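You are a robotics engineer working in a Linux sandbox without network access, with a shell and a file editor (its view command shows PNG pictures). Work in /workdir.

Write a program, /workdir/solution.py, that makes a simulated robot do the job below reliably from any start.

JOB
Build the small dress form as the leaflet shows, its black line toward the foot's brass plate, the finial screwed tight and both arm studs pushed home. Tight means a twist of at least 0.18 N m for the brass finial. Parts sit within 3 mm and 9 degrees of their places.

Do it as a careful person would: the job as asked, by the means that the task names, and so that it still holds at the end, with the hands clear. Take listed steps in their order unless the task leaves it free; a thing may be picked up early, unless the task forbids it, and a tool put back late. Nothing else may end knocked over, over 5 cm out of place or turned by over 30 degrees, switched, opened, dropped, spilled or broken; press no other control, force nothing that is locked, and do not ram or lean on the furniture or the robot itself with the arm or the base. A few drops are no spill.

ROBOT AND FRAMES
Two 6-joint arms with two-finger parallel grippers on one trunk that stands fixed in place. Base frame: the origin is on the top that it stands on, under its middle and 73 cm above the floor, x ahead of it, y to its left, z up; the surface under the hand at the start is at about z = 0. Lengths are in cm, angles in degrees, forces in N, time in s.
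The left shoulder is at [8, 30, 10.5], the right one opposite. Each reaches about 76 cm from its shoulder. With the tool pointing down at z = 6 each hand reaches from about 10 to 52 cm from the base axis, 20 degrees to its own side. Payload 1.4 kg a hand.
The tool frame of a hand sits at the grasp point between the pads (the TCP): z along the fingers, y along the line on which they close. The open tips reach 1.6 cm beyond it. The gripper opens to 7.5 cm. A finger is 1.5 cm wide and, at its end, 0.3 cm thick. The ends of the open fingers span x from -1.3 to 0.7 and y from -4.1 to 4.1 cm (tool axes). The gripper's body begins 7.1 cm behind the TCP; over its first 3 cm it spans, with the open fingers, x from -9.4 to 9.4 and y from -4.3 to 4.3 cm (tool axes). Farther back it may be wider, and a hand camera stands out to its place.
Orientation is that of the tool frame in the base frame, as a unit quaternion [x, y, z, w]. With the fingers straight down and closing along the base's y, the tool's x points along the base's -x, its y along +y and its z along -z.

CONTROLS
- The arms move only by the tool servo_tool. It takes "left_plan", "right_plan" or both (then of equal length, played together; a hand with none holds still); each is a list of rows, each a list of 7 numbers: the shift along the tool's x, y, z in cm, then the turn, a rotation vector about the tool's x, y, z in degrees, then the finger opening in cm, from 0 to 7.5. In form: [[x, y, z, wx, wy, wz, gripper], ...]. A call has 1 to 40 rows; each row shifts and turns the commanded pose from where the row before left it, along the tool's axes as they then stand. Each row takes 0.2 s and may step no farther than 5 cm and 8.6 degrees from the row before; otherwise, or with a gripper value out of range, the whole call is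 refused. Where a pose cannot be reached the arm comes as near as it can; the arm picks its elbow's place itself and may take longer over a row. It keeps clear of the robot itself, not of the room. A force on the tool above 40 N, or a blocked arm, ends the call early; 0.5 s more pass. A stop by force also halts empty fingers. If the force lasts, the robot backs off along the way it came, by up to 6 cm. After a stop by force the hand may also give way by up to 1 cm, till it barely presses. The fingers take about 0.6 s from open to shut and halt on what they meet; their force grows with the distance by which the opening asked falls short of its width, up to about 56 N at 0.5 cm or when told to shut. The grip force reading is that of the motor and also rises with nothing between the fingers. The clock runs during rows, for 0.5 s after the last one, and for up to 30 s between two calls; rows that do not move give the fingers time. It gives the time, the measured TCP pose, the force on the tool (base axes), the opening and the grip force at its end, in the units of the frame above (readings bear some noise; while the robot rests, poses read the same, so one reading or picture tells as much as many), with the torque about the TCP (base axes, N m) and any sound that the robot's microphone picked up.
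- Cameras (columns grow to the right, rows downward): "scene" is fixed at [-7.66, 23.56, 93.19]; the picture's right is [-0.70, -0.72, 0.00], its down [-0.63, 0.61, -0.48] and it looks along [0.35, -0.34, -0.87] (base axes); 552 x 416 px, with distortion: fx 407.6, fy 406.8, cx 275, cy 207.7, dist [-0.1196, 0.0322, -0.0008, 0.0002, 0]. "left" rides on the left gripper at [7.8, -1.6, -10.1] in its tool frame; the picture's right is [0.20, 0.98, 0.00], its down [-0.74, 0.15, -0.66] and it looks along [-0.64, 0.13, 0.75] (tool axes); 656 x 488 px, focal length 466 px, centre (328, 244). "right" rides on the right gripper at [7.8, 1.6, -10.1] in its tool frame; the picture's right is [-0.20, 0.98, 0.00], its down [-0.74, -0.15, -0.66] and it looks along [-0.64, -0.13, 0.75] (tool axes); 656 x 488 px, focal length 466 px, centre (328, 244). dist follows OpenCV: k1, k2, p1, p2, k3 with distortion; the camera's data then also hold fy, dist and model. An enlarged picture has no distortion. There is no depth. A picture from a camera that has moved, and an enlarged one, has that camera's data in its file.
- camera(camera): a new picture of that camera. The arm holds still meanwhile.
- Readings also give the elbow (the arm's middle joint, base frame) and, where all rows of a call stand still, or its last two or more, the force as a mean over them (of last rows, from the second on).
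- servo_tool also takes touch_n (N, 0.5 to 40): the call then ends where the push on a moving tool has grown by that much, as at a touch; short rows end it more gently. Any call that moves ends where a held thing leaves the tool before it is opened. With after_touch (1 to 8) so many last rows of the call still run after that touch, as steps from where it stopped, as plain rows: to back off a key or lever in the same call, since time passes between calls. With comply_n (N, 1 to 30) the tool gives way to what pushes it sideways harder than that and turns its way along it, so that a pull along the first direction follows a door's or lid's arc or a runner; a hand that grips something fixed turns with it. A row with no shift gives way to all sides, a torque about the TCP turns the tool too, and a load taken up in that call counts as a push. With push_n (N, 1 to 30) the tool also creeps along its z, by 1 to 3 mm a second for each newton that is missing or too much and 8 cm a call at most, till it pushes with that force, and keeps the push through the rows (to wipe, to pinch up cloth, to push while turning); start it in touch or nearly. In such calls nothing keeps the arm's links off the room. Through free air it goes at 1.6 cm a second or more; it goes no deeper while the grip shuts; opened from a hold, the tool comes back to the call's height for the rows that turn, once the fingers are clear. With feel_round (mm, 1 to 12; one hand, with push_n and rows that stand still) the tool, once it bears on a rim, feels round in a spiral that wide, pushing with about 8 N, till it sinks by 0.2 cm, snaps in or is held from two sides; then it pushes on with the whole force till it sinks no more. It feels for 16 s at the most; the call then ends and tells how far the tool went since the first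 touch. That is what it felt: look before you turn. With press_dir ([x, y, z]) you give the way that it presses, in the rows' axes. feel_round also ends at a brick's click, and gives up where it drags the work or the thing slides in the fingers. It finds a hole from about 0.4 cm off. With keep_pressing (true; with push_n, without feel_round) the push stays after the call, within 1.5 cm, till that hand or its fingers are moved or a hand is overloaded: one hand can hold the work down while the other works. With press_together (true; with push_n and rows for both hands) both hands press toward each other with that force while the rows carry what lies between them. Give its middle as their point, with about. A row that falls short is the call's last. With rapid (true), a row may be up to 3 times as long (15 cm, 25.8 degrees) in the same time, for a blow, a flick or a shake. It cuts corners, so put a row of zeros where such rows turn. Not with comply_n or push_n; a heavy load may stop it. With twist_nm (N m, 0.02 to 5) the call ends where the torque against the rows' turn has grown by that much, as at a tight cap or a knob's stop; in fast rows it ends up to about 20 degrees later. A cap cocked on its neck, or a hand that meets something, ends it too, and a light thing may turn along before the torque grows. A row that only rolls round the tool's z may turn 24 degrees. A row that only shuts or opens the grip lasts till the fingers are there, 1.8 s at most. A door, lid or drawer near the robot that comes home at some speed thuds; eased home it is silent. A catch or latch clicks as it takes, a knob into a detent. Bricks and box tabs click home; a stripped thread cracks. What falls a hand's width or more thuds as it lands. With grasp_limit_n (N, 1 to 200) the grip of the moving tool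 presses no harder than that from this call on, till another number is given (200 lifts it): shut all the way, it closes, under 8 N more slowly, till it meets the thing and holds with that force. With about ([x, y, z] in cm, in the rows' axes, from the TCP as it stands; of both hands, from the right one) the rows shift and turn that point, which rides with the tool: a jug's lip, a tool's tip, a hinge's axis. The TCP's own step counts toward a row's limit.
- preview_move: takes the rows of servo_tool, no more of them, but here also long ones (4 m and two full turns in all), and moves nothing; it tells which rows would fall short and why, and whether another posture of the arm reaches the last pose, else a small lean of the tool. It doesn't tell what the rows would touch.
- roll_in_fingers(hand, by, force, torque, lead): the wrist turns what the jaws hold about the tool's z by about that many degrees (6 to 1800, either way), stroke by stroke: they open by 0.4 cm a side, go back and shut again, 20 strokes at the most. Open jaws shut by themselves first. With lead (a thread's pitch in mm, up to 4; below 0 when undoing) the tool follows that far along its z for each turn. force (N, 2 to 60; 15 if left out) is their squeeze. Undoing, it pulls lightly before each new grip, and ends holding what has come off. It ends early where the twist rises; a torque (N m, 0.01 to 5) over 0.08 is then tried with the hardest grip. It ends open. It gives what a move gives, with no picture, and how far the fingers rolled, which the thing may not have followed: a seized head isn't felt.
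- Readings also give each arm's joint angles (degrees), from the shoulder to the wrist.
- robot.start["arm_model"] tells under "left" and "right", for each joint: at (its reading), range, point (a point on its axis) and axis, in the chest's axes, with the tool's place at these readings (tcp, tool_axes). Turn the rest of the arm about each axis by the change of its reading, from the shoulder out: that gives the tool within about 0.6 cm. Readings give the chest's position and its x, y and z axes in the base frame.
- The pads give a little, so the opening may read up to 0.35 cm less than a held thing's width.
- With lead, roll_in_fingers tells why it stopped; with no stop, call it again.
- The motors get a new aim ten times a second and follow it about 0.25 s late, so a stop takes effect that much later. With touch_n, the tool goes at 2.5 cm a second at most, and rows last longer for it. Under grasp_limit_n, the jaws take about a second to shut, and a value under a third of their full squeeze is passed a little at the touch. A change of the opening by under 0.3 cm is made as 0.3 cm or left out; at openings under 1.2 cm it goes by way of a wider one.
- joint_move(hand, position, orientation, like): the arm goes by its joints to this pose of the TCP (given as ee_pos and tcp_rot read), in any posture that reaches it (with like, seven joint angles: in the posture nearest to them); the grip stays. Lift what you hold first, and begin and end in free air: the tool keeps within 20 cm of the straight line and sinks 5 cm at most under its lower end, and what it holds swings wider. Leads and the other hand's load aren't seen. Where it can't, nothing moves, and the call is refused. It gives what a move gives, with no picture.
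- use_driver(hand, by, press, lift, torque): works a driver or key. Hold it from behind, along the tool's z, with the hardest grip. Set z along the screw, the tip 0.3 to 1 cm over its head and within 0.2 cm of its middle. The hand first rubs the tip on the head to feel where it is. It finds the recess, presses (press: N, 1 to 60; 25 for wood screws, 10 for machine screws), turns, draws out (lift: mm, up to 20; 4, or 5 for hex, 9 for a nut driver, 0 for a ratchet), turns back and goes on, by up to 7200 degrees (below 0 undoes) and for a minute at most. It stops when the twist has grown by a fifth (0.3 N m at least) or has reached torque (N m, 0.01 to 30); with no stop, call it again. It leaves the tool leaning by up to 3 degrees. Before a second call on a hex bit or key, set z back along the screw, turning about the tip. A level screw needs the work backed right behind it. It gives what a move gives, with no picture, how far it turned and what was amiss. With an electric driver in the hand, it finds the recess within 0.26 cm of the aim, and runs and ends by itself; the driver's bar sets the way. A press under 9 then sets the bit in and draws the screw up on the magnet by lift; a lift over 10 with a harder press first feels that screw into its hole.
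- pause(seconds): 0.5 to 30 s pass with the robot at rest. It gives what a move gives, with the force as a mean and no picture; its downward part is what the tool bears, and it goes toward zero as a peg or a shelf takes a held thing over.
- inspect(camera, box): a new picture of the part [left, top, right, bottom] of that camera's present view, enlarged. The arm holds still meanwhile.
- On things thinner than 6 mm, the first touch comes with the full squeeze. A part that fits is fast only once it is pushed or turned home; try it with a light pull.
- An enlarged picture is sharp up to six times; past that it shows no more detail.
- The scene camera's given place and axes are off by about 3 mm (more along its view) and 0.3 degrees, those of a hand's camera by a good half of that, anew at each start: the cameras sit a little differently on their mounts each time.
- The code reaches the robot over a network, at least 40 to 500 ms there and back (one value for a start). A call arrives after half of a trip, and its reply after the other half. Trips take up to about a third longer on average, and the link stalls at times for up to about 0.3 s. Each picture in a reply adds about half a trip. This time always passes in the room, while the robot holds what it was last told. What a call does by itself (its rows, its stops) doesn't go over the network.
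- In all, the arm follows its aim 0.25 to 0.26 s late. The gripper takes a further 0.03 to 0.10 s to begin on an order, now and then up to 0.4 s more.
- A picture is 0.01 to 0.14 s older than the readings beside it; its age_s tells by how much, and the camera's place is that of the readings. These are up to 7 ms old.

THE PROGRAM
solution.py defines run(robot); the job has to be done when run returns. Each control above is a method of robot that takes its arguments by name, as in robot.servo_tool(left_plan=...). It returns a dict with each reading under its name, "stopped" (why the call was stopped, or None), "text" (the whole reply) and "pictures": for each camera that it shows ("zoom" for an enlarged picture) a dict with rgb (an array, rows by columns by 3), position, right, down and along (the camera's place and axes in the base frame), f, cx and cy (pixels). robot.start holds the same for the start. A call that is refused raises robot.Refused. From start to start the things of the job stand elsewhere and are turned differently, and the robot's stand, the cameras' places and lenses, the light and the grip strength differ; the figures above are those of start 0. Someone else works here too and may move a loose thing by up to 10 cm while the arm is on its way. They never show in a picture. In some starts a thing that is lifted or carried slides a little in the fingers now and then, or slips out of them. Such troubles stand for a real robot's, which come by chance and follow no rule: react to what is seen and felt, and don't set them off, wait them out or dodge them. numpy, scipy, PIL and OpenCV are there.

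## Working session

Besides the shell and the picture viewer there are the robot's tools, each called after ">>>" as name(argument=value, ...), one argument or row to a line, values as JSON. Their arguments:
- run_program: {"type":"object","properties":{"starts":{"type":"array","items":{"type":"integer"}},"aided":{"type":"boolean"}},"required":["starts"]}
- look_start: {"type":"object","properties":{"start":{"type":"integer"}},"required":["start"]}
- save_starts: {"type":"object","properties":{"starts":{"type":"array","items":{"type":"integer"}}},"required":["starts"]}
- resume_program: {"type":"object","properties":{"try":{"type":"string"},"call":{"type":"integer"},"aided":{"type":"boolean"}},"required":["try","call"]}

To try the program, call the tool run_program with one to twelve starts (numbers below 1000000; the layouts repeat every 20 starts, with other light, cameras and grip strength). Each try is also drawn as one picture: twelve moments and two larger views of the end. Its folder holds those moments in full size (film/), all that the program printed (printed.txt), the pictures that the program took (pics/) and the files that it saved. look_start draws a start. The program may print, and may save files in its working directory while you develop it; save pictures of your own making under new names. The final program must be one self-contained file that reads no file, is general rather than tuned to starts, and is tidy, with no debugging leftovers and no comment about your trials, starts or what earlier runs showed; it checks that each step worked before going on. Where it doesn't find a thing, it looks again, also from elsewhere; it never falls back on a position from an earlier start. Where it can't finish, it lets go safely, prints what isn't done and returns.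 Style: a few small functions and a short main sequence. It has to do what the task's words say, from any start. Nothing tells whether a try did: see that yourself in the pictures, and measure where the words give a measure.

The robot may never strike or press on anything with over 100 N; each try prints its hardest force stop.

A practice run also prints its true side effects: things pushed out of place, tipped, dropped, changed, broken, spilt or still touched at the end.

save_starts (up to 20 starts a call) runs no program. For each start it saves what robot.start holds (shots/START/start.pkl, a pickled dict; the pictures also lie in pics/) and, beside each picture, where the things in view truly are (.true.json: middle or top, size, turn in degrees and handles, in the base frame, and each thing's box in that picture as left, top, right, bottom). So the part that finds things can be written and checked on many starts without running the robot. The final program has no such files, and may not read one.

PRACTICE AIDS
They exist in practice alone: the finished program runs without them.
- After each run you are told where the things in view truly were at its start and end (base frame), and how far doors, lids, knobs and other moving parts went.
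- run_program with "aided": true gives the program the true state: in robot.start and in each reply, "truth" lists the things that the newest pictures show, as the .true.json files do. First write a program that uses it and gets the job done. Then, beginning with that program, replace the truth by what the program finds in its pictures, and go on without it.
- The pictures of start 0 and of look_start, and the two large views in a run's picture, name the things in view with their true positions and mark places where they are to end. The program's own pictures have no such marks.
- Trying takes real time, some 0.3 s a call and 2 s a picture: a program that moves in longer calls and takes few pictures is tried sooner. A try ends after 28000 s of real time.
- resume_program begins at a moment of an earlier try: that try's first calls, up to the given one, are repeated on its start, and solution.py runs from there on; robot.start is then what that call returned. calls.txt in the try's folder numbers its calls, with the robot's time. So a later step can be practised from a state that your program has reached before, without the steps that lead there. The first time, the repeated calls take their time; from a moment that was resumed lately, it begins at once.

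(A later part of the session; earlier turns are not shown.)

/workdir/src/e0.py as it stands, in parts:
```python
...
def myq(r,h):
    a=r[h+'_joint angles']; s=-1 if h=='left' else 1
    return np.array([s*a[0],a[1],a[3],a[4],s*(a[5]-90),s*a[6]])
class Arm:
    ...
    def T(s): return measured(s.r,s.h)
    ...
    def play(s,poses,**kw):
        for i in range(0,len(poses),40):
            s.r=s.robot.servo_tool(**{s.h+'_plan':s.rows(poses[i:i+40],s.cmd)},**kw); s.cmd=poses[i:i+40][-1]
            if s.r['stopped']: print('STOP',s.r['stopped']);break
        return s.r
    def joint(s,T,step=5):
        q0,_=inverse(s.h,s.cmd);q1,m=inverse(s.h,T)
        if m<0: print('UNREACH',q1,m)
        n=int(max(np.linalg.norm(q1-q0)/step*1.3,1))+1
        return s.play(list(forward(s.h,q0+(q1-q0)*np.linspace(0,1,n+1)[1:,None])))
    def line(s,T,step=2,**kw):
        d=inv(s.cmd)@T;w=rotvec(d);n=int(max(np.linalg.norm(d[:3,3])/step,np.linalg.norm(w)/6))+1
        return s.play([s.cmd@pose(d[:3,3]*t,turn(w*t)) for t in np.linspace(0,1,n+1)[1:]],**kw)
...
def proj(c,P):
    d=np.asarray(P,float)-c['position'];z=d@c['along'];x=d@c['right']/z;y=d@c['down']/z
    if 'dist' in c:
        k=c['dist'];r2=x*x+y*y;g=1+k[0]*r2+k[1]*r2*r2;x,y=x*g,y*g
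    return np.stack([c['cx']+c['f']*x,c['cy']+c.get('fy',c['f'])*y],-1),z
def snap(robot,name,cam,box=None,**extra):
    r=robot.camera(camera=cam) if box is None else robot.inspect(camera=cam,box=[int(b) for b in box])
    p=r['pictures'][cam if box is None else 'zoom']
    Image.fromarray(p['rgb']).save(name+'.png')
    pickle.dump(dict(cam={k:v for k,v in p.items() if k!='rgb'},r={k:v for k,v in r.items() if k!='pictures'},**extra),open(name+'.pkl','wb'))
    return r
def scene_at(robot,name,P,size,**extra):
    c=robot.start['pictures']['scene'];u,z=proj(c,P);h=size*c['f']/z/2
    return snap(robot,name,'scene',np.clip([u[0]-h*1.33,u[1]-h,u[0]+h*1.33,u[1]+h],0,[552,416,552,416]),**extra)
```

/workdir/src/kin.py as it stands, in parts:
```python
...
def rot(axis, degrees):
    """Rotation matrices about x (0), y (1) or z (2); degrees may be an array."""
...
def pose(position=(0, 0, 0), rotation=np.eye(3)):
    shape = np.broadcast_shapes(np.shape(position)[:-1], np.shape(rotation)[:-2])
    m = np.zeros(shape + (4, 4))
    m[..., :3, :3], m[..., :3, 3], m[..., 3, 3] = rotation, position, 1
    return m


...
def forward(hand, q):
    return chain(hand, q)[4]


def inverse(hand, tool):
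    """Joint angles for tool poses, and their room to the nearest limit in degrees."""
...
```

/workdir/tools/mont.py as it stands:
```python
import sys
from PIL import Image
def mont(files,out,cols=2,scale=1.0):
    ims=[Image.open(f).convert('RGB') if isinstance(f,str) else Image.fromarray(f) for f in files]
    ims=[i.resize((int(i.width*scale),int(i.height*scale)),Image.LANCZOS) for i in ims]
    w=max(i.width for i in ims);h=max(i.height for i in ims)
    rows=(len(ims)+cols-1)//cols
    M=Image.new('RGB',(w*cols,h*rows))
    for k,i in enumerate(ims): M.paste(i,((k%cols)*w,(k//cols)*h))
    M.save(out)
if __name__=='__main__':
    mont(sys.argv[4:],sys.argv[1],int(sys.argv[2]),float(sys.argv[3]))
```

>>> run_program(
  starts=[0],
  aided=true,
)

```text
start 0: the program ran to its end; ended at 51 s after 31 calls; force stops 0; side effects: none; picture: runs/003_start0/film.png
truly, at the start (base frame, cm): black foot middle [30.9, -14.8, 1.7], turned -86.0 degrees; column middle [44.6, -30.4, 13.5], turned -88.0 degrees; turned stem middle [32.9, 1.0, 1.9], turned -143.0 degrees; hem plate middle [18.3, 0.6, 0.4], turned 5.0 degrees; hip section middle [43.9, -0.6, 1.8], turned -45.0 degrees; waist section middle [49.5, -47.7, 1.6], turned 113.0 degrees; rib section middle [15.9, -17.2, 1.0], turned 27.0 degrees; bust section middle [12.7, 15.7, 1.3], turned -77.0 degrees; shoulder section middle [28.2, 21.3, 1.7], turned -120.0 degrees; neck section middle [47.9, -18.8, 0.9], turned 86.0 degrees; neck plate middle [34.4, -46.6, 0.4], turned -144.0 degrees; arm stud middle [37.7, -28.7, 4.0], turned 92.0 degrees; arm stud middle [37.9, -32.4, 4.0], turned 92.0 degrees; brass finial middle [64.4, -28.1, 1.4], turned 100.0 degrees; dress form leaflet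 middle [62.0, -1.0, 13.3], turned -93.0 degrees; parts holder middle [41.6, -30.5, 2.5], turned -88.0 degrees
truly, at the end (base frame, cm): black foot middle [30.9, -14.8, 1.7], turned -86.0 degrees; column middle [44.6, -30.4, 13.5], turned -88.0 degrees; turned stem middle [32.9, 1.0, 1.9], turned -143.0 degrees; hem plate middle [18.3, 0.6, 0.4], turned 5.0 degrees; hip section middle [43.9, -0.6, 1.8], turned -45.0 degrees; waist section middle [49.5, -47.7, 1.6], turned 113.0 degrees; rib section middle [15.9, -17.2, 1.0], turned 27.0 degrees; bust section middle [12.7, 15.7, 1.3], turned -77.0 degrees; shoulder section middle [28.2, 21.3, 1.7], turned -120.0 degrees; neck section middle [47.9, -18.8, 0.9], turned 86.0 degrees; neck plate middle [34.4, -46.6, 0.4], turned -144.0 degrees; arm stud middle [37.7, -28.7, 4.0], turned 92.0 degrees; arm stud middle [37.9, -32.4, 4.0], turned 92.0 degrees; brass finial middle [64.4, -28.1, 1.4], turned 100.0 degrees; parts holder middle [41.6, -30.5, 2.5], turned -88.0 degrees; dress form leaflet middle [62.0, -1.0, 13.3], turned -93.0 degrees
.5] w 7.5 q [-0.5 25.1 67.2 87.7  0.5 -0.6]
still left t 2.6 pos [39.51 29.55 15.41] err [-0.15 -0.01  0.16] [ 0.   -0.34  0.  ] F [-5.4, 0.2, -2.0] w 7.5 q [-0.5 25.1 67.2 87.7  0.5 -0.6]
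still left t 3.4 pos [39.51 29.55 15.41] err [-0.15 -0.01  0.16] [ 0.   -0.34  0.  ] F [-5.3, 0.0, -2.0] w 7.5 q [-0.5 25.1 67.2 87.7  0.5 -0.6]
+ left t 4.2 pos [39.67 29.56 15.32] err [-1.99  0.    0.07] [ 0.   -0.34  0.  ] F [-3.7, -0.9, -3.2] w 7.5 q [-0.4 25.4 66.9 87.7  0.5 -0.6]
- left t 5.2 pos [37.96 29.62 14.94] err [-1.7   0.06 -0.31] [-0.    0.46  0.11] F [6.1, -0.2, 2.5] w 7.5 q [-0.4 21.8 73.2 85.9  0.5 -0.6]
+ left t 6.2 pos [39.59 29.56 15.1 ] err [-2.07  0.   -0.15] [ 0.   -0.34  0.  ] F [-8.1, -0.6, -4.0] w 7.5 q [-0.4 25.2 67.8 87.1  0.5 -0.6]
- left t 7.2 pos [37.98 29.62 14.73] err [-1.68  0.06 -0.52] [-0.    0.57  0.11] F [5.5, -0.3, 2.1] w 7.5 q [-0.4 21.7 73.7 85.4  0.5 -0.6]
+ left t 8.2 pos [39.63 29.54 15.07] err [-2.03 -0.02 -0.18] [ 0.   -0.34  0.  ] F [-4.0, -1.2, -1.5] w 7.5 q [-0.5 25.2 67.8 87.   0.5 -0.6]
- left t 9.2 pos [37.82 29.59 14.86] err [-1.84  0.03 -0.39] [-0.    0.46  0.11] F [3.6, -0.5, 1.6] w 7.5 q [-0.4 21.4 73.9 85.5  0.5 -0.6]
 right t 14.5 pos [ 29.88 -55.29  39.85] err [-0.12 -0.29 -0.15] [-0.08  0.79 -0.52] F [0.0, -0.7, 0.6] w 7.5 q [-58.7 -22.3  92.6  31.7 -27.5  -6.1]
 left t 20.9 pos [43.28 20.07 37.63] err [-1.72  0.07 -0.37] [-0.08  0.4  -0.24] F [1.8, -0.1, 1.4] w 7.5 q [-25.4 -23.6 110.1   4.  -25.1  -0.3]
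UNREACH [ 15.53  27.05  13.76 122.08 -46.65 -67.05] -68.81465679318846
 right t 28.3 pos [ 40.07 -26.61  36.76] err [  7.43 -13.68   1.58] [  2.21  -6.32 -40.66] F [1.3, -0.8, 3.3] w 7.5 q [ -8.5   8.   45.7  87.9 -40.3 -45.5]
 left t 29.3 pos [43.27 20.04 37.58] err [-1.73  0.04 -0.42] [-0.08  0.4  -0.24] F [2.1, -0.4, 3.5] w 7.5 q [-25.5 -23.7 110.2   3.9 -25.1  -0.3]
 left t 35.2 pos [43.03 20.25 38.21] err [-1.97  0.25  0.21] [-0.63 -0.52 -0.17] F [0.2, 1.4, 1.8] w 7.5 q [-34.7 -21.5 118.5  -7.7 -34.5  89.8]
 left t 46.5 pos [43.27 19.99 38.1 ] err [-1.73 -0.01  0.1 ] [ 0.29 -0.4   0.06] F [1.0, -1.2, 2.6] w 7.5 q [-15.2 -29.1 122.8  -4.1 -15.2 -89.6]
 left t 48.5 pos [43.22 19.98 38.14] err [-1.78 -0.02  0.14] [ 0.34 -0.57  0.  ] F [2.3, -0.8, 2.1] w 3.02 q [-15.3 -29.2 122.9  -4.1 -15.3 -89.6]
 left t 50.2 pos [43.22 20.   38.12] err [-1.78  0.    0.12] [ 0.29 -0.4   0.06] F [1.9, -1.2, 1.3] w 0.0 q [-15.2 -29.2 122.9  -4.1 -15.3 -89.6]
taken dict_keys(['stopped', 'text', 'taken', 'truth', 'pictures'])
```

```bash
cd /workdir/runs/003_start0; head -c 2200 printed.txt; python3 ../../tools/mont.py ../../v/m1.png 3 1.0 s0.png s1.png s2.png s3.png s4.png r2.png; head -12 calls.txt
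```

```text
[-0.4 24.8 74.8 80.8  0.5 -0.6] (array([-0.45, 24.73, 75.  , 80.61,  0.46, -0.56]), np.float64(7.389958841237842))
[-61.3  21.   80.2  78.8   0.5 -61.1] (array([-61.3 ,  20.94,  80.28,  78.8 ,   0.51, -61.07]), np.float64(9.200156154668022))
t: 1.0
left_ee_pos: [39.5, 29.56, 15.41]
left_tcp_rot: [-0.001, 1.0, -0.004, 0.0]
left_contact_force: [-5.9, -0.4, -2.6]
left_moment: [0.03, -0.06, 0.0]
left_grip_width: 7.5
left_grasp_force: 0.0
left_joint angles: [0.4, 25.1, 0.0, 67.2, 87.7, 89.5, 0.6]
left_elbow: [19.21, 29.89, 34.39]
right_ee_pos: [19.08, -62.18, 12.28]
right_tcp_rot: [0.002, 1.0, -0.002, -0.004]
right_contact_force: [0.4, 0.2, -0.3]
right_moment: [0.0, -0.01, -0.01]
right_grip_width: 7.5
right_grasp_force: 0.2
right_joint angles: [-61.2, 21.0, 0.0, 80.2, 78.8, 90.6, -61.1]
right_elbow: [11.49, -40.01, 35.2]
left joints allow a turn about the tool's z of: [120.0, -120.0]
chest position: [0.01, 0.0, 10.5]
chest axes: [[1.0, 0.0, 0.0], [0.0, 1.0, 0.0], [0.0, 0.0, 1.0]] dict_keys(['stopped', 'text', 't', 'left_ee_pos', 'left_tcp_rot', 'left_contact_force', 'left_moment', 'left_grip_width', 'left_grasp_force', 'left_joint angles', 'left_elbow', 'right_ee_pos', 'right_tcp_rot', 'right_contact_force', 'right_moment', 'right_grip_width', 'right_grasp_force', 'right_joint angles', 'right_elbow', "left joints allow a turn about the tool's z of", 'chest position', 'chest axes', 'truth', 'pictures']) dict_keys([])
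 left t 1.0 pos [39.5  29.56 15.41] err [-0.16  0.    0.16] [ 0.   -0.34  0.  ] F [-5.9, -0.4, -2.6] w 7.5 q [-0.4 25.1 67.2 87.7  0.5 -0.6]
still left t 1.8 pos [39.51 29.55 15.41] err [-0.15 -0.01  0.16] [ 0.   -0.34  0.  ] F [-4.4, 0.3, -2.5] w 7.5 q [-0.5 25.1 67.2 87.7  0.5 -0.6]
still left t 2.6 pos [39.51 29.55 15.41] err [-0.15 -0.01  0.16] [ 0.   -0.34  0.  ] F [-5.4, 0.2, -2.0] w 7.5 q [-0.5 25.1 67.2 87.7  0.5 -0.6]
still left t 3.4 pos [39.51 29.55 15.41] err [-0.15 -0.01  0.16] [ 0.   -0.34  0.  ] F [-5.3, 0.0, -2.0] w 7.5 q [-0.5 25.1 67.2 87.7  0.5 -0.6]
+ left t 4.2 pos [39.67 29.56 15.32] err [-1.99  0.    0.07] [ 0.   -0.34  0.  ] F [-3.7, -0.9, -3.2] w 7.5 q [-0.4 25.4 66.9 87.7  0.5 -0.6]
- left t 5.2 pos [37.96 29.62 14.94] err [-1.7 1 1.0 s servo_tool
2 1.8 s servo_tool
3 2.6 s servo_tool
4 3.4 s servo_tool
5 4.2 s servo_tool
6 5.2 s servo_tool
7 6.2 s servo_tool
8 7.2 s servo_tool
9 8.2 s servo_tool
10 9.2 s servo_tool
11 14.5 s servo_tool
12 20.9 s servo_tool
```

View /workdir/v/m1.png

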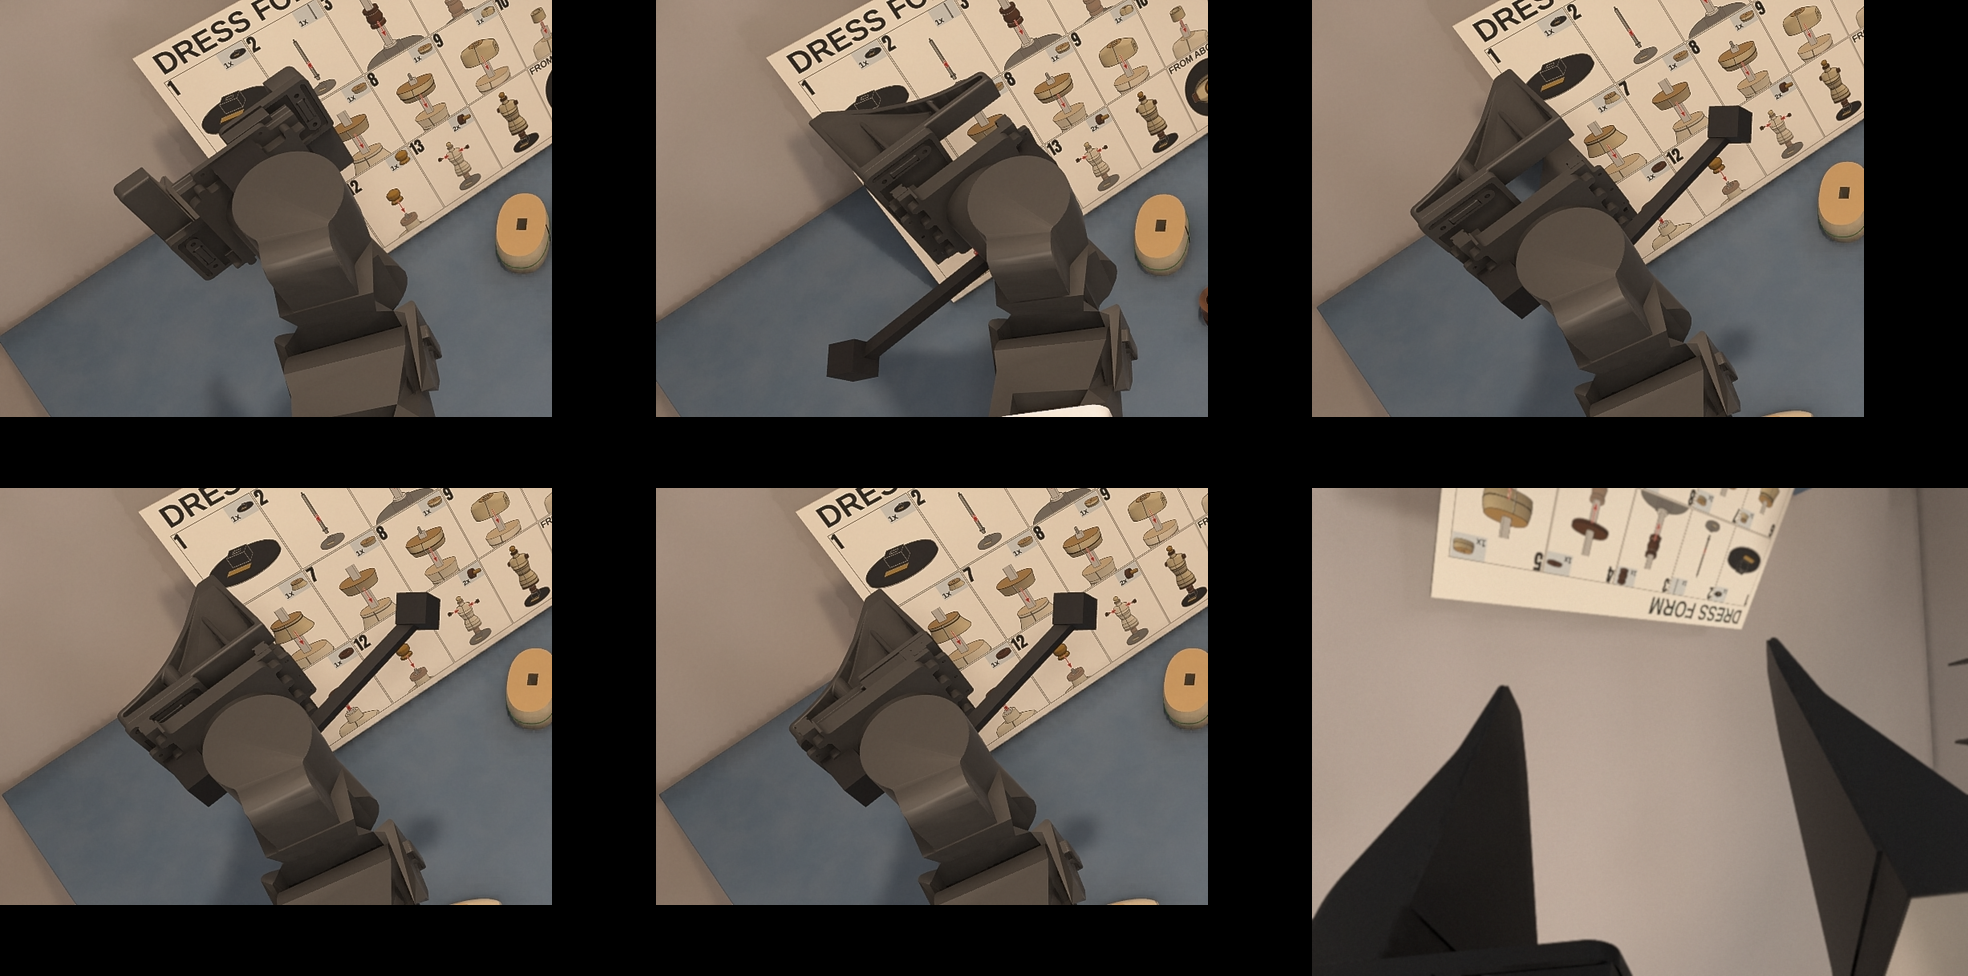

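```bash
cd /workdir; cat > tools/dev.py <<'E'
import sys;sys.path.insert(0,'/workdir/tools')
exec(open('/workdir/src/kin.py').read());exec(open('/workdir/src/e0.py').read())
from mont import mont
def load(path):
    d=pickle.load(open(path+'.pkl','rb'));d['cam']['rgb']=np.array(Image.open(path+'.png').convert('RGB'));return d
def ortho(cam,T,ax,ay,xr,yr,ppc=30,grid=1,gain=1.0):
    """resample the plane spanned by axes ax, ay of frame T"""
    xs=np.arange(xr[0],xr[1],1/ppc);ys=np.arange(yr[1],yr[0],-1/ppc)
    P=T[:3,3]+xs[None,:,None]*T[:3,ax]+ys[:,None,None]*T[:3,ay]
    u,_=proj(cam,P)
    im=cv2.remap(cam['rgb'],u[...,0].astype('f4'),u[...,1].astype('f4'),cv2.INTER_CUBIC)
    im=np.clip(im*gain,0,255).astype('u1')
    if grid:
        o=im.copy()
        for x in np.arange(np.ceil(xr[0]),xr[1],grid):
            c=int(round((x-xr[0])*ppc));cv2.line(o,(c,0),(c,len(ys)),(255,0,0) if abs(x)<1e-6 else (0,255,0),1);cv2.putText(im,f'{x:g}',(c+1,10),0,0.33,(255,255,0))
        for y in np.arange(np.ceil(yr[0]),yr[1],grid):
            c=int(round((yr[1]-y)*ppc));cv2.line(o,(0,c),(len(xs),c),(255,0,0) if abs(y)<1e-6 else (0,255,0),1);cv2.putText(im,f'{y:g}',(1,c-1),0,0.33,(255,255,0))
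        im=cv2.addWeighted(im,0.75,o,0.25,0)
    return im
E
python3 - <<'E'
exec(open('tools/dev.py').read())
ims=[]
for n in ['s1','s2']:
    d=load('runs/003_start0/'+n);ims.append(ortho(d['cam'],d['L'],0,2,(-12,11),(-22,4),28,gain=1.8))
d=load('runs/003_start0/s0');ims.append(ortho(d['cam'],d['L']@pose([-6,0,0]),1,2,(-11,11),(-22,4),28,gain=1.8))
mont(ims,'v/m1.png',3)
E
```

```text
(no output)
```

View /workdir/v/m1.png

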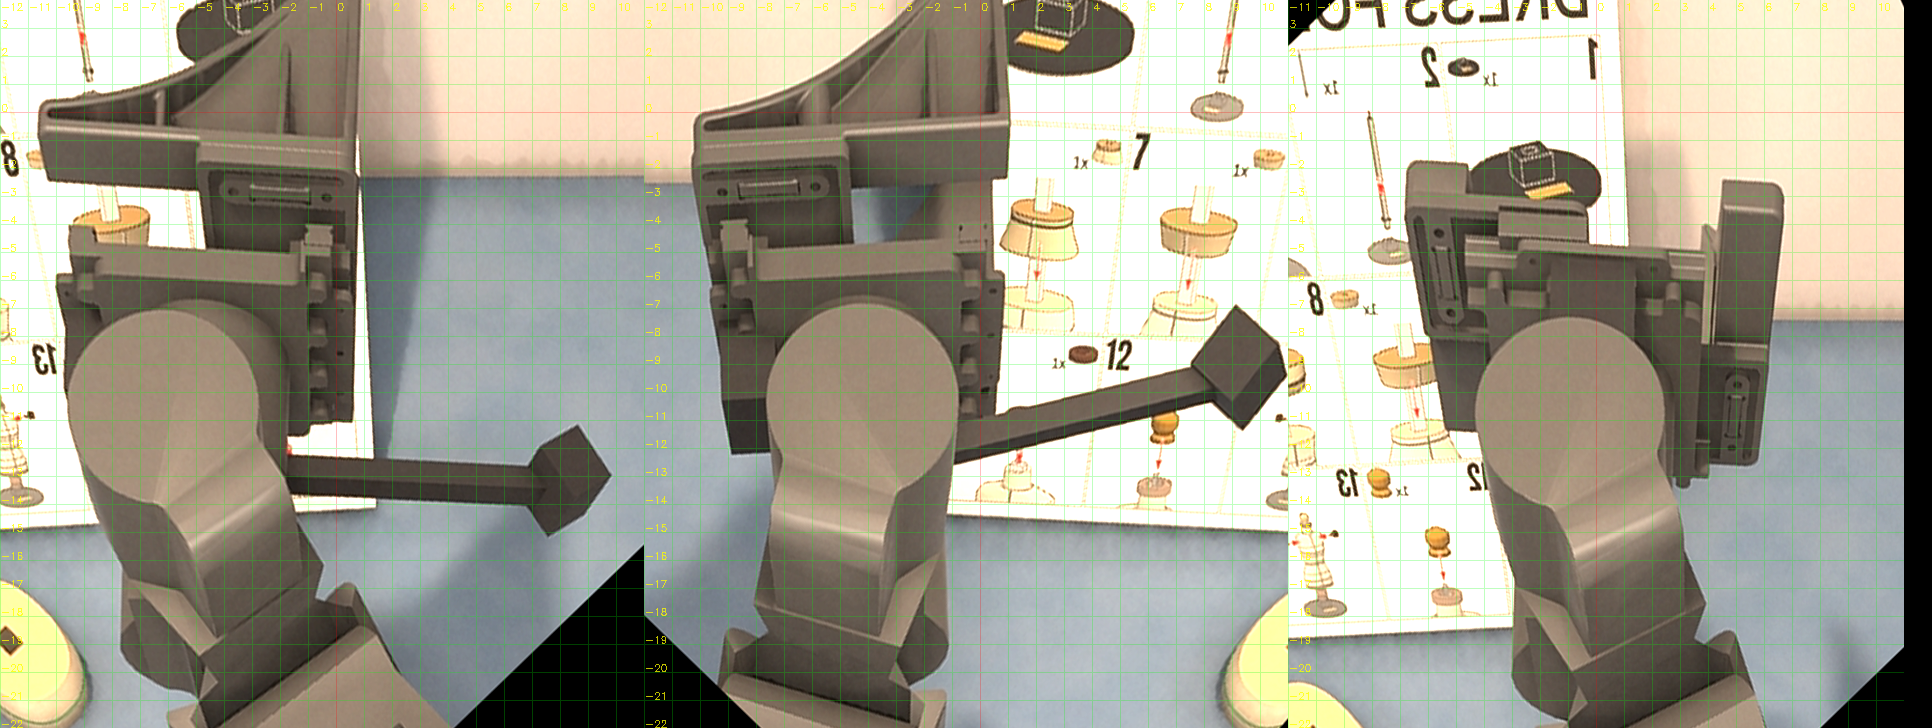

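```bash
cd /workdir; cat >> src/e0.py <<'E'
def rise(a):
    a.grip=1.0
    T0=a.cmd;piv=np.array([0.6,0,-8.]);P=(T0@[*piv,1])[:3];path=[];tilt=0
    for dz in np.arange(1,21,1.0):
        while True:
            T=pose(P+[0,0,dz],rot(2,myq(a.r,a.h)[0])@rot(1,-tilt)@rot(2,-myq(a.r,a.h)[0])@T0[:3,:3])@pose(-piv)
            if inverse(a.h,T)[1]>2 or tilt>60:break
            tilt+=0.5
        path.append(T)
    a.play(path)
def goq(a,q): return a.joint(forward(a.h,np.array(q,float)),step=7)
def park(a):
    s=1 if a.h=='left' else -1
    goq(a,[s*10,-50,120,0,0,0]);goq(a,[s*10,-78,165,0,-s*75,0])
def truth(r,name,k=0):
    l=[t for t in r['truth'] if t['name']==name]
    return l[k] if len(l)>k else None
E
cat > src/x2.py <<'E'
def run(robot):
    L=Arm(robot,'left');R=Arm(robot,'right')
    for a in (L,R): rise(a);park(a)
    r=snap(robot,'all','scene')
    for i,t in enumerate(r['truth']):
        n=t['name'].replace(' ','_')
        if 'leaf' in n or 'stud' in n: continue
        if n=='column': scene_at(robot,'coltop',np.array(t['centre'])+[0,0,9],13,t=t)
        else: scene_at(robot,n,t['centre'],15 if n in('black_foot','parts_holder') else 12,t=t)
E
cat src/kin.py src/e0.py src/x2.py > solution.py; python3 - <<'E'
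exec(open('/workdir/tools/dev.py').read())
print(forward('left',[10,-78,165,0,-75,0]))
E
```

```text
[[ 0.05 -0.99  0.09 15.27]
 [ 0.01  0.09  1.   47.95]
 [-1.   -0.05  0.01 19.48]
 [ 0.    0.    0.    1.  ]]
```

>>> run_program(
  starts=[3,4,5,7,10,12,15,17],
  aided=true,
)

```text
start 3: the program ran to its end; ended at 36 s after 18 calls; force stops 0; side effects: none; picture: runs/004_start3/film.png
truly, at the start (base frame, cm): black foot middle [36.0, 11.1, 1.7], turned -177.0 degrees; column middle [46.7, -5.7, 13.5], turned -88.0 degrees; turned stem middle [10.0, -1.5, 1.9], turned 114.0 degrees; hem plate middle [15.6, 21.6, 0.4], turned -102.0 degrees; hip section middle [27.5, 43.6, 1.8], turned 77.0 degrees; waist section middle [40.1, -20.1, 1.6], turned -34.0 degrees; rib section middle [41.7, 26.4, 1.0], turned 43.0 degrees; bust section middle [13.0, 43.5, 1.3], turned -98.0 degrees; shoulder section middle [42.4, 50.9, 1.7], turned -34.0 degrees; neck section middle [46.1, 11.9, 0.9], turned 178.0 degrees; neck plate middle [15.9, 3.2, 0.4], turned -87.0 degrees; arm stud middle [39.8, -4.1, 4.0], turned 92.0 degrees; arm stud middle [40.0, -7.8, 4.0], turned 92.0 degrees; brass finial middle [34.0, -3.7, 1.4], turned 16.0 degrees; dress form leaflet middle [62.5, 21.1, 13.3], turned -94.0 degrees; parts holder middle [43.7, -5.8, 2.5], turned -88.0 degrees
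truly, at the end (base frame, cm): black foot middle [36.0, 11.1, 1.7], turned -177.0 degrees; column middle [46.7, -5.7, 13.5], turned -88.0 degrees; turned stem middle [10.0, -1.5, 1.9], turned 114.0 degrees; hem plate middle [15.6, 21.6, 0.4], turned -102.0 degrees; hip section middle [27.5, 43.6, 1.8], turned 77.0 degrees; waist section middle [40.1, -20.1, 1.6], turned -34.0 degrees; rib section middle [41.7, 26.4, 1.0], turned 43.0 degrees; shoulder section middle [42.4, 50.9, 1.7], turned -34.0 degrees; neck section middle [46.1, 11.9, 0.9], turned 178.0 degrees; neck plate middle [15.9, 3.2, 0.4], turned -87.0 degrees; arm stud middle [39.8, -4.1, 4.0], turned 92.0 degrees; arm stud middle [40.0, -7.8, 4.0], turned 92.0 degrees; brass finial middle [34.0, -3.7, 1.4], turned 16.0 degrees

start 4: the program ran to its end; ended at 41 s after 19 calls; force stops 0; side effects: none; picture: runs/004_start4/film.png
truly, at the start (base frame, cm): black foot middle [32.3, -12.3, 1.7], turned 0.0 degrees; column middle [40.6, -32.3, 13.5], turned -104.0 degrees; turned stem middle [23.6, -38.2, 1.9], turned 118.0 degrees; hem plate middle [14.4, -2.0, 0.4], turned -63.0 degrees; hip section middle [46.9, 5.4, 1.8], turned 61.0 degrees; waist section middle [43.5, -47.4, 1.6], turned -129.0 degrees; rib section middle [47.0, -11.5, 1.0], turned 152.0 degrees; bust section middle [27.8, 2.1, 1.3], turned 160.0 degrees; shoulder section middle [35.5, 11.7, 1.7], turned -5.0 degrees; neck section middle [58.6, -45.5, 0.9], turned 167.0 degrees; arm stud middle [34.4, -28.8, 4.0], turned 78.0 degrees; arm stud middle [33.5, -32.4, 4.0], turned 76.0 degrees; brass finial middle [51.7, -32.1, 1.4], turned -81.0 degrees; parts holder middle [37.7, -31.5, 2.5],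 turned -104.0 degrees; dress form leaflet middle [64.4, -7.7, 13.3], turned -90.0 degrees
truly, at the end (base frame, cm): black foot middle [32.3, -12.3, 1.7], turned 0.0 degrees; column middle [40.6, -32.3, 13.5], turned -104.0 degrees; turned stem middle [23.6, -38.2, 1.9], turned 118.0 degrees; hem plate middle [14.4, -2.0, 0.4], turned -63.0 degrees; hip section middle [46.9, 5.4, 1.8], turned 61.0 degrees; waist section middle [43.5, -47.4, 1.6], turned -129.0 degrees; rib section middle [47.0, -11.5, 1.0], turned 152.0 degrees; bust section middle [27.8, 2.1, 1.3], turned 160.0 degrees; shoulder section middle [35.5, 11.7, 1.7], turned -5.0 degrees; neck section middle [58.6, -45.5, 0.9], turned 167.0 degrees; arm stud middle [34.4, -28.8, 4.0], turned 78.0 degrees; arm stud middle [33.5, -32.4, 4.0], turned 76.0 degrees; brass finial middle [51.7, -32.1, 1.4], turned -81.0 degrees; parts holder middle [37.7, -31.5, 2.5], turned -104.0 degrees

start 5: the program ran to its end; ended at 38 s after 18 calls; force stops 0; side effects: none; picture: runs/004_start5/film.png
truly, at the start (base frame, cm): black foot middle [24.7, 0.1, 1.7], turned 162.0 degrees; column middle [36.3, -17.1, 13.5], turned -80.0 degrees; turned stem middle [29.0, -31.7, 1.9], turned -159.0 degrees; hem plate middle [32.5, 20.7, 0.4], turned 53.0 degrees; hip section middle [47.5, 38.6, 1.8], turned -56.0 degrees; waist section middle [43.4, -29.4, 1.6], turned -1.0 degrees; rib section middle [16.2, 14.5, 1.0], turned 43.0 degrees; bust section middle [44.4, 25.3, 1.3], turned -170.0 degrees; shoulder section middle [23.8, 35.7, 1.7], turned 167.0 degrees; neck section middle [10.3, -0.6, 0.9], turned 43.0 degrees; neck plate middle [25.9, -41.4, 0.4], turned 64.0 degrees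; arm stud middle [29.2, -16.4, 4.0], turned 99.0 degrees; brass finial middle [39.6, -39.4, 1.4], turned 172.0 degrees; parts holder middle [33.3, -17.6, 2.5], turned -80.0 degrees; dress form leaflet middle [63.1, 1.9, 13.3], turned -93.0 degrees
truly, at the end (base frame, cm): black foot middle [24.7, 0.1, 1.7], turned 162.0 degrees; column middle [36.3, -17.1, 13.5], turned -80.0 degrees; hem plate middle [32.5, 20.7, 0.4], turned 53.0 degrees; hip section middle [47.5, 38.6, 1.8], turned -56.0 degrees; waist section middle [43.4, -29.4, 1.6], turned -1.0 degrees; rib section middle [16.2, 14.5, 1.0], turned 43.0 degrees; bust section middle [44.4, 25.3, 1.3], turned -170.0 degrees; shoulder section middle [23.8, 35.7, 1.7], turned 167.0 degrees; neck section middle [10.3, -0.6, 0.9], turned 43.0 degrees; arm stud middle [29.2, -16.4, 4.0], turned 99.0 degrees; brass finial middle [39.6, -39.4, 1.4], turned 172.0 degrees; parts holder middle [33.3, -17.6, 2.5], turned -80.0 degrees

start 7: the program ran to its end; ended at 39 s after 18 calls; force stops 0; side effects: none; picture: runs/004_start7/film.png
truly, at the start (base frame, cm): black foot middle [35.1, 9.3, 1.7], turned 178.0 degrees; column middle [42.1, -4.9, 13.5], turned -85.0 degrees; turned stem middle [33.4, 29.1, 1.9], turned -134.0 degrees; hem plate middle [4.2, 15.2, 0.4], turned 164.0 degrees; hip section middle [22.2, 18.7, 1.8], turned -98.0 degrees; rib section middle [23.4, -1.2, 1.0], turned -87.0 degrees; bust section middle [24.7, 40.5, 1.3], turned 33.0 degrees; shoulder section middle [35.9, 37.7, 1.7], turned 48.0 degrees; neck section middle [33.3, -17.8, 0.9], turned 18.0 degrees; neck plate middle [26.2, -11.6, 0.4], turned -130.0 degrees; arm stud middle [35.2,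 -3.7, 4.0], turned 95.0 degrees; arm stud middle [35.5, -7.4, 4.0], turned 95.0 degrees; brass finial middle [49.6, -18.7, 1.4], turned 76.0 degrees; parts holder middle [39.1, -5.2, 2.5], turned -85.0 degrees; dress form leaflet middle [59.1, 9.4, 13.3], turned -91.0 degrees
truly, at the end (base frame, cm): black foot middle [35.1, 9.3, 1.7], turned 178.0 degrees; column middle [42.1, -4.9, 13.5], turned -85.0 degrees; turned stem middle [33.4, 29.1, 1.9], turned -134.0 degrees; hem plate middle [4.2, 15.2, 0.4], turned 164.0 degrees; hip section middle [22.2, 18.7, 1.8], turned -98.0 degrees; rib section middle [23.4, -1.2, 1.0], turned -87.0 degrees; bust section middle [24.7, 40.5, 1.3], turned 33.0 degrees; shoulder section middle [35.9, 37.7, 1.7], turned 48.0 degrees; neck section middle [33.3, -17.8, 0.9], turned 18.0 degrees; neck plate middle [26.2, -11.6, 0.4], turned -130.0 degrees; arm stud middle [35.2, -3.7, 4.0], turned 95.0 degrees; arm stud middle [35.5, -7.4, 4.0], turned 95.0 degrees; brass finial middle [49.6, -18.7, 1.4], turned 76.0 degrees

start 10: the program ran to its end; ended at 34 s after 19 calls; force stops 0; side effects: none; picture: runs/004_start10/film.png
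truly, at the start (base frame, cm): black foot middle [44.3, 10.8, 1.7], turned -153.0 degrees; column middle [29.0, -5.0, 13.5], turned -135.0 degrees; turned stem middle [8.6, 4.7, 1.9], turned -72.0 degrees; hem plate middle [33.1, 23.3, 0.4], turned 47.0 degrees; hip section middle [42.4, 33.3, 1.8], turned -53.0 degrees; waist section middle [17.8, -11.5, 1.6], turned 42.0 degrees; rib section middle [24.8, 13.7, 1.0], turned -18.0 degrees; bust section middle [30.1, 51.4, 1.3], turned -95.0 degrees; shoulder section middle [60.3, 21.2, 1.7], turned -22.0 degrees; neck section middle [39.0, -2.6, 0.9], turned 108.0 degrees; neck plate middle [16.3, 1.2, 0.4], turned -1.0 degrees; arm stud middle [25.5, 1.2, 4.0], turned 45.0 degrees; arm stud middle [22.9, -1.5, 4.0], turned 45.0 degrees; brass finial middle [31.7, -21.3, 1.4], turned -42.0 degrees; parts holder middle [26.9, -2.8, 2.5], turned -135.0 degrees; dress form leaflet middle [58.9, -3.6, 13.3], turned -136.0 degrees
truly, at the end (base frame, cm): black foot middle [44.3, 10.8, 1.7], turned -153.0 degrees; column middle [29.0, -5.0, 13.5], turned -135.0 degrees; turned stem middle [8.6, 4.7, 1.9], turned -72.0 degrees; hem plate middle [33.1, 23.3, 0.4], turned 47.0 degrees; hip section middle [42.4, 33.3, 1.8], turned -53.0 degrees; waist section middle [17.8, -11.5, 1.6], turned 42.0 degrees; rib section middle [24.8, 13.7, 1.0], turned -18.0 degrees; bust section middle [30.1, 51.4, 1.3], turned -95.0 degrees; shoulder section middle [60.3, 21.2, 1.7], turned -22.0 degrees; neck section middle [39.0, -2.6, 0.9], turned 108.0 degrees; neck plate middle [16.3, 1.2, 0.4], turned -1.0 degrees; arm stud middle [25.5, 1.2, 4.0], turned 45.0 degrees; arm stud middle [22.9, -1.5, 4.0], turned 45.0 degrees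; brass finial middle [31.7, -21.3, 1.4], turned -42.0 degrees

start 12: the program ran to its end; ended at 37 s after 18 calls; force stops 0; side effects: none; picture: runs/004_start12/film.png
truly, at the start (base frame, cm): black foot middle [35.2, 14.7, 1.7], turned 12.0 degrees; column middle [34.4, -7.4, 13.5], turned -125.0 degrees; turned stem middle [43.7, -8.8, 1.9], turned -120.0 degrees; hem plate middle [26.9, 35.9, 0.4], turned -135.0 degrees; hip section middle [46.5, 49.8, 1.8], turned -153.0 degrees; waist section middle [60.0, -18.9, 1.6], turned -76.0 degrees; rib section middle [40.7, 29.9, 1.0], turned 76.0 degrees; bust section middle [9.7, 45.8, 1.3], turned -166.0 degrees; shoulder section middle [23.3, 47.7, 1.7], turned -140.0 degrees; neck section middle [30.4, -16.9, 0.9], turned -128.0 degrees; neck plate middle [16.8, 2.2, 0.4], turned -129.0 degrees; arm stud middle [29.9, -2.0, 4.0], turned 55.0 degrees; arm stud middle [27.8, -5.1, 4.0], turned 55.0 degrees; brass finial middle [19.9, -16.9, 1.4], turned -141.0 degrees; parts holder middle [32.0, -5.7, 2.5], turned -125.0 degrees; dress form leaflet middle [64.1, 15.3, 13.3], turned -89.0 degrees
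truly, at the end (base frame, cm): black foot middle [35.2, 14.7, 1.7], turned 12.0 degrees; column middle [34.4, -7.4, 13.5], turned -125.0 degrees; turned stem middle [43.7, -8.8, 1.9], turned -120.0 degrees; hem plate middle [26.9, 35.9, 0.4], turned -135.0 degrees; hip section middle [46.5, 49.8, 1.8], turned -153.0 degrees; waist section middle [60.0, -18.9, 1.6], turned -76.0 degrees; rib section middle [40.7, 29.9, 1.0], turned 76.0 degrees; shoulder section middle [23.3, 47.7, 1.7], turned -140.0 degrees; neck section middle [30.4, -16.9, 0.9], turned -128.0 degrees; neck plate middle [16.8, 2.2, 0.4], turned -129.0 degrees; arm stud middle [29.9, -2.0, 4.0], turned 55.0 degrees; arm stud middle [27.8, -5.1, 4.0], turned 55.0 degrees; brass finial middle [19.9, -16.9, 1.4], turned -141.0 degrees

start 15: the program ran to its end; ended at 39 s after 20 calls; force stops 0; side effects: none; picture: runs/004_start15/film.png
truly, at the start (base frame, cm): black foot middle [21.0, -6.6, 1.7], turned -151.0 degrees; column middle [37.9, -24.6, 13.5], turned -86.0 degrees; turned stem middle [26.9, 12.9, 1.9], turned -149.0 degrees; hem plate middle [13.6, 13.2, 0.4], turned -117.0 degrees; hip section middle [45.9, 23.2, 1.8], turned -112.0 degrees; waist section middle [22.4, -35.4, 1.6], turned -77.0 degrees; rib section middle [48.0, -3.3, 1.0], turned 73.0 degrees; bust section middle [23.1, 36.6, 1.3], turned 62.0 degrees; shoulder section middle [39.5, 13.4, 1.7], turned -4.0 degrees; neck section middle [39.2, 4.2, 0.9], turned -74.0 degrees; neck plate middle [47.9, -21.2, 0.4], turned -15.0 degrees; arm stud middle [30.9, -23.2, 4.0], turned 94.0 degrees; arm stud middle [31.2, -26.9, 4.0], turned 94.0 degrees; brass finial middle [33.7, -5.0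, 1.4], turned -60.0 degrees; parts holder middle [34.9, -24.8, 2.5], turned -86.0 degrees; dress form leaflet middle [63.5, -3.8, 13.3], turned -90.0 degrees
truly, at the end (base frame, cm): black foot middle [21.0, -6.6, 1.7], turned -151.0 degrees; column middle [37.9, -24.6, 13.5], turned -86.0 degrees; turned stem middle [26.9, 12.9, 1.9], turned -149.0 degrees; hem plate middle [13.6, 13.2, 0.4], turned -117.0 degrees; hip section middle [45.9, 23.2, 1.8], turned -112.0 degrees; waist section middle [22.4, -35.4, 1.6], turned -77.0 degrees; rib section middle [48.0, -3.3, 1.0], turned 73.0 degrees; bust section middle [23.1, 36.6, 1.3], turned 62.0 degrees; shoulder section middle [39.5, 13.4, 1.7], turned -4.0 degrees; neck section middle [39.2, 4.2, 0.9], turned -74.0 degrees; neck plate middle [47.9, -21.2, 0.4], turned -15.0 degrees; arm stud middle [30.9, -23.2, 4.0], turned 94.0 degrees; arm stud middle [31.2, -26.9, 4.0], turned 94.0 degrees; brass finial middle [33.7, -5.0, 1.4], turned -60.0 degrees; parts holder middle [34.9, -24.8, 2.5], turned -86.0 degrees

start 17: the program ran to its end; ended at 32 s after 19 calls; force stops 0; side effects: none; picture: runs/004_start17/film.png
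truly, at the start (base frame, cm): black foot middle [37.9, -5.8, 1.7], turned -106.0 degrees; column middle [36.4, -27.3, 13.5], turned -108.0 degrees; turned stem middle [46.9, -22.8, 1.9], turned -77.0 degrees; hem plate middle [16.8, -8.0, 0.4], turned -35.0 degrees; hip section middle [51.8, 36.3, 1.8], turned 86.0 degrees; waist section middle [41.3, -42.5, 1.6], turned -106.0 degrees; rib section middle [27.5, 13.6, 1.0], turned -175.0 degrees; bust section middle [14.5, 14.9, 1.3], turned -129.0 degrees; shoulder section middle [39.4, 22.4, 1.7], turned -74.0 degrees; neck section middle [48.5, -45.7, 0.9], turned 139.0 degrees; neck plate middle [22.0, -46.9, 0.4], turned 80.0 degrees; arm stud middle [29.4, -27.1, 4.0], turned 72.0 degrees; brass finial middle [50.2, -11.6, 1.4], turned -29.0 degrees; parts holder middle [33.6, -26.4, 2.5], turned -108.0 degrees; dress form leaflet middle [63.7, -5.1, 13.3], turned -90.0 degrees
truly, at the end (base frame, cm): black foot middle [37.9, -5.8, 1.7], turned -106.0 degrees; column middle [36.4, -27.3, 13.5], turned -108.0 degrees; turned stem middle [46.9, -22.8, 1.9], turned -77.0 degrees; hip section middle [51.8, 36.3, 1.8], turned 86.0 degrees; waist section middle [41.3, -42.5, 1.6], turned -106.0 degrees; rib section middle [27.5, 13.6, 1.0], turned -175.0 degrees; bust section middle [14.5, 14.9, 1.3], turned -129.0 degrees; shoulder section middle [39.4, 22.4, 1.7], turned -74.0 degrees; neck section middle [48.5, -45.7, 0.9], turned 139.0 degrees; neck plate middle [22.0, -46.9, 0.4], turned 80.0 degrees; arm stud middle [30.5, -23.5, 4.0], turned 72.0 degrees; brass finial middle [50.2, -11.6, 1.4], turned -29.0 degrees; parts holder middle [33.6, -26.4, 2.5], turned -108.0 degrees
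```

```bash
cd /workdir
python3 - <<'E'
exec(open('tools/dev.py').read())
ims=[]
for n in ['hem_plate','hip_section','waist_section','rib_section','bust_section','shoulder_section']:
  for s in (10,15):
    d=load(f'runs/004_start{s}/{n}');t=d['t']
    T=pose([*t['centre'][:2],t['foot_top_z'][1]],rot(2,t['yaw']))
    ims.append(ortho(d['cam'],T,0,1,(-5.3,5.3),(-4,4),45))
mont(ims,'v/m1.png',4)
E
```

```text
(no output)
```

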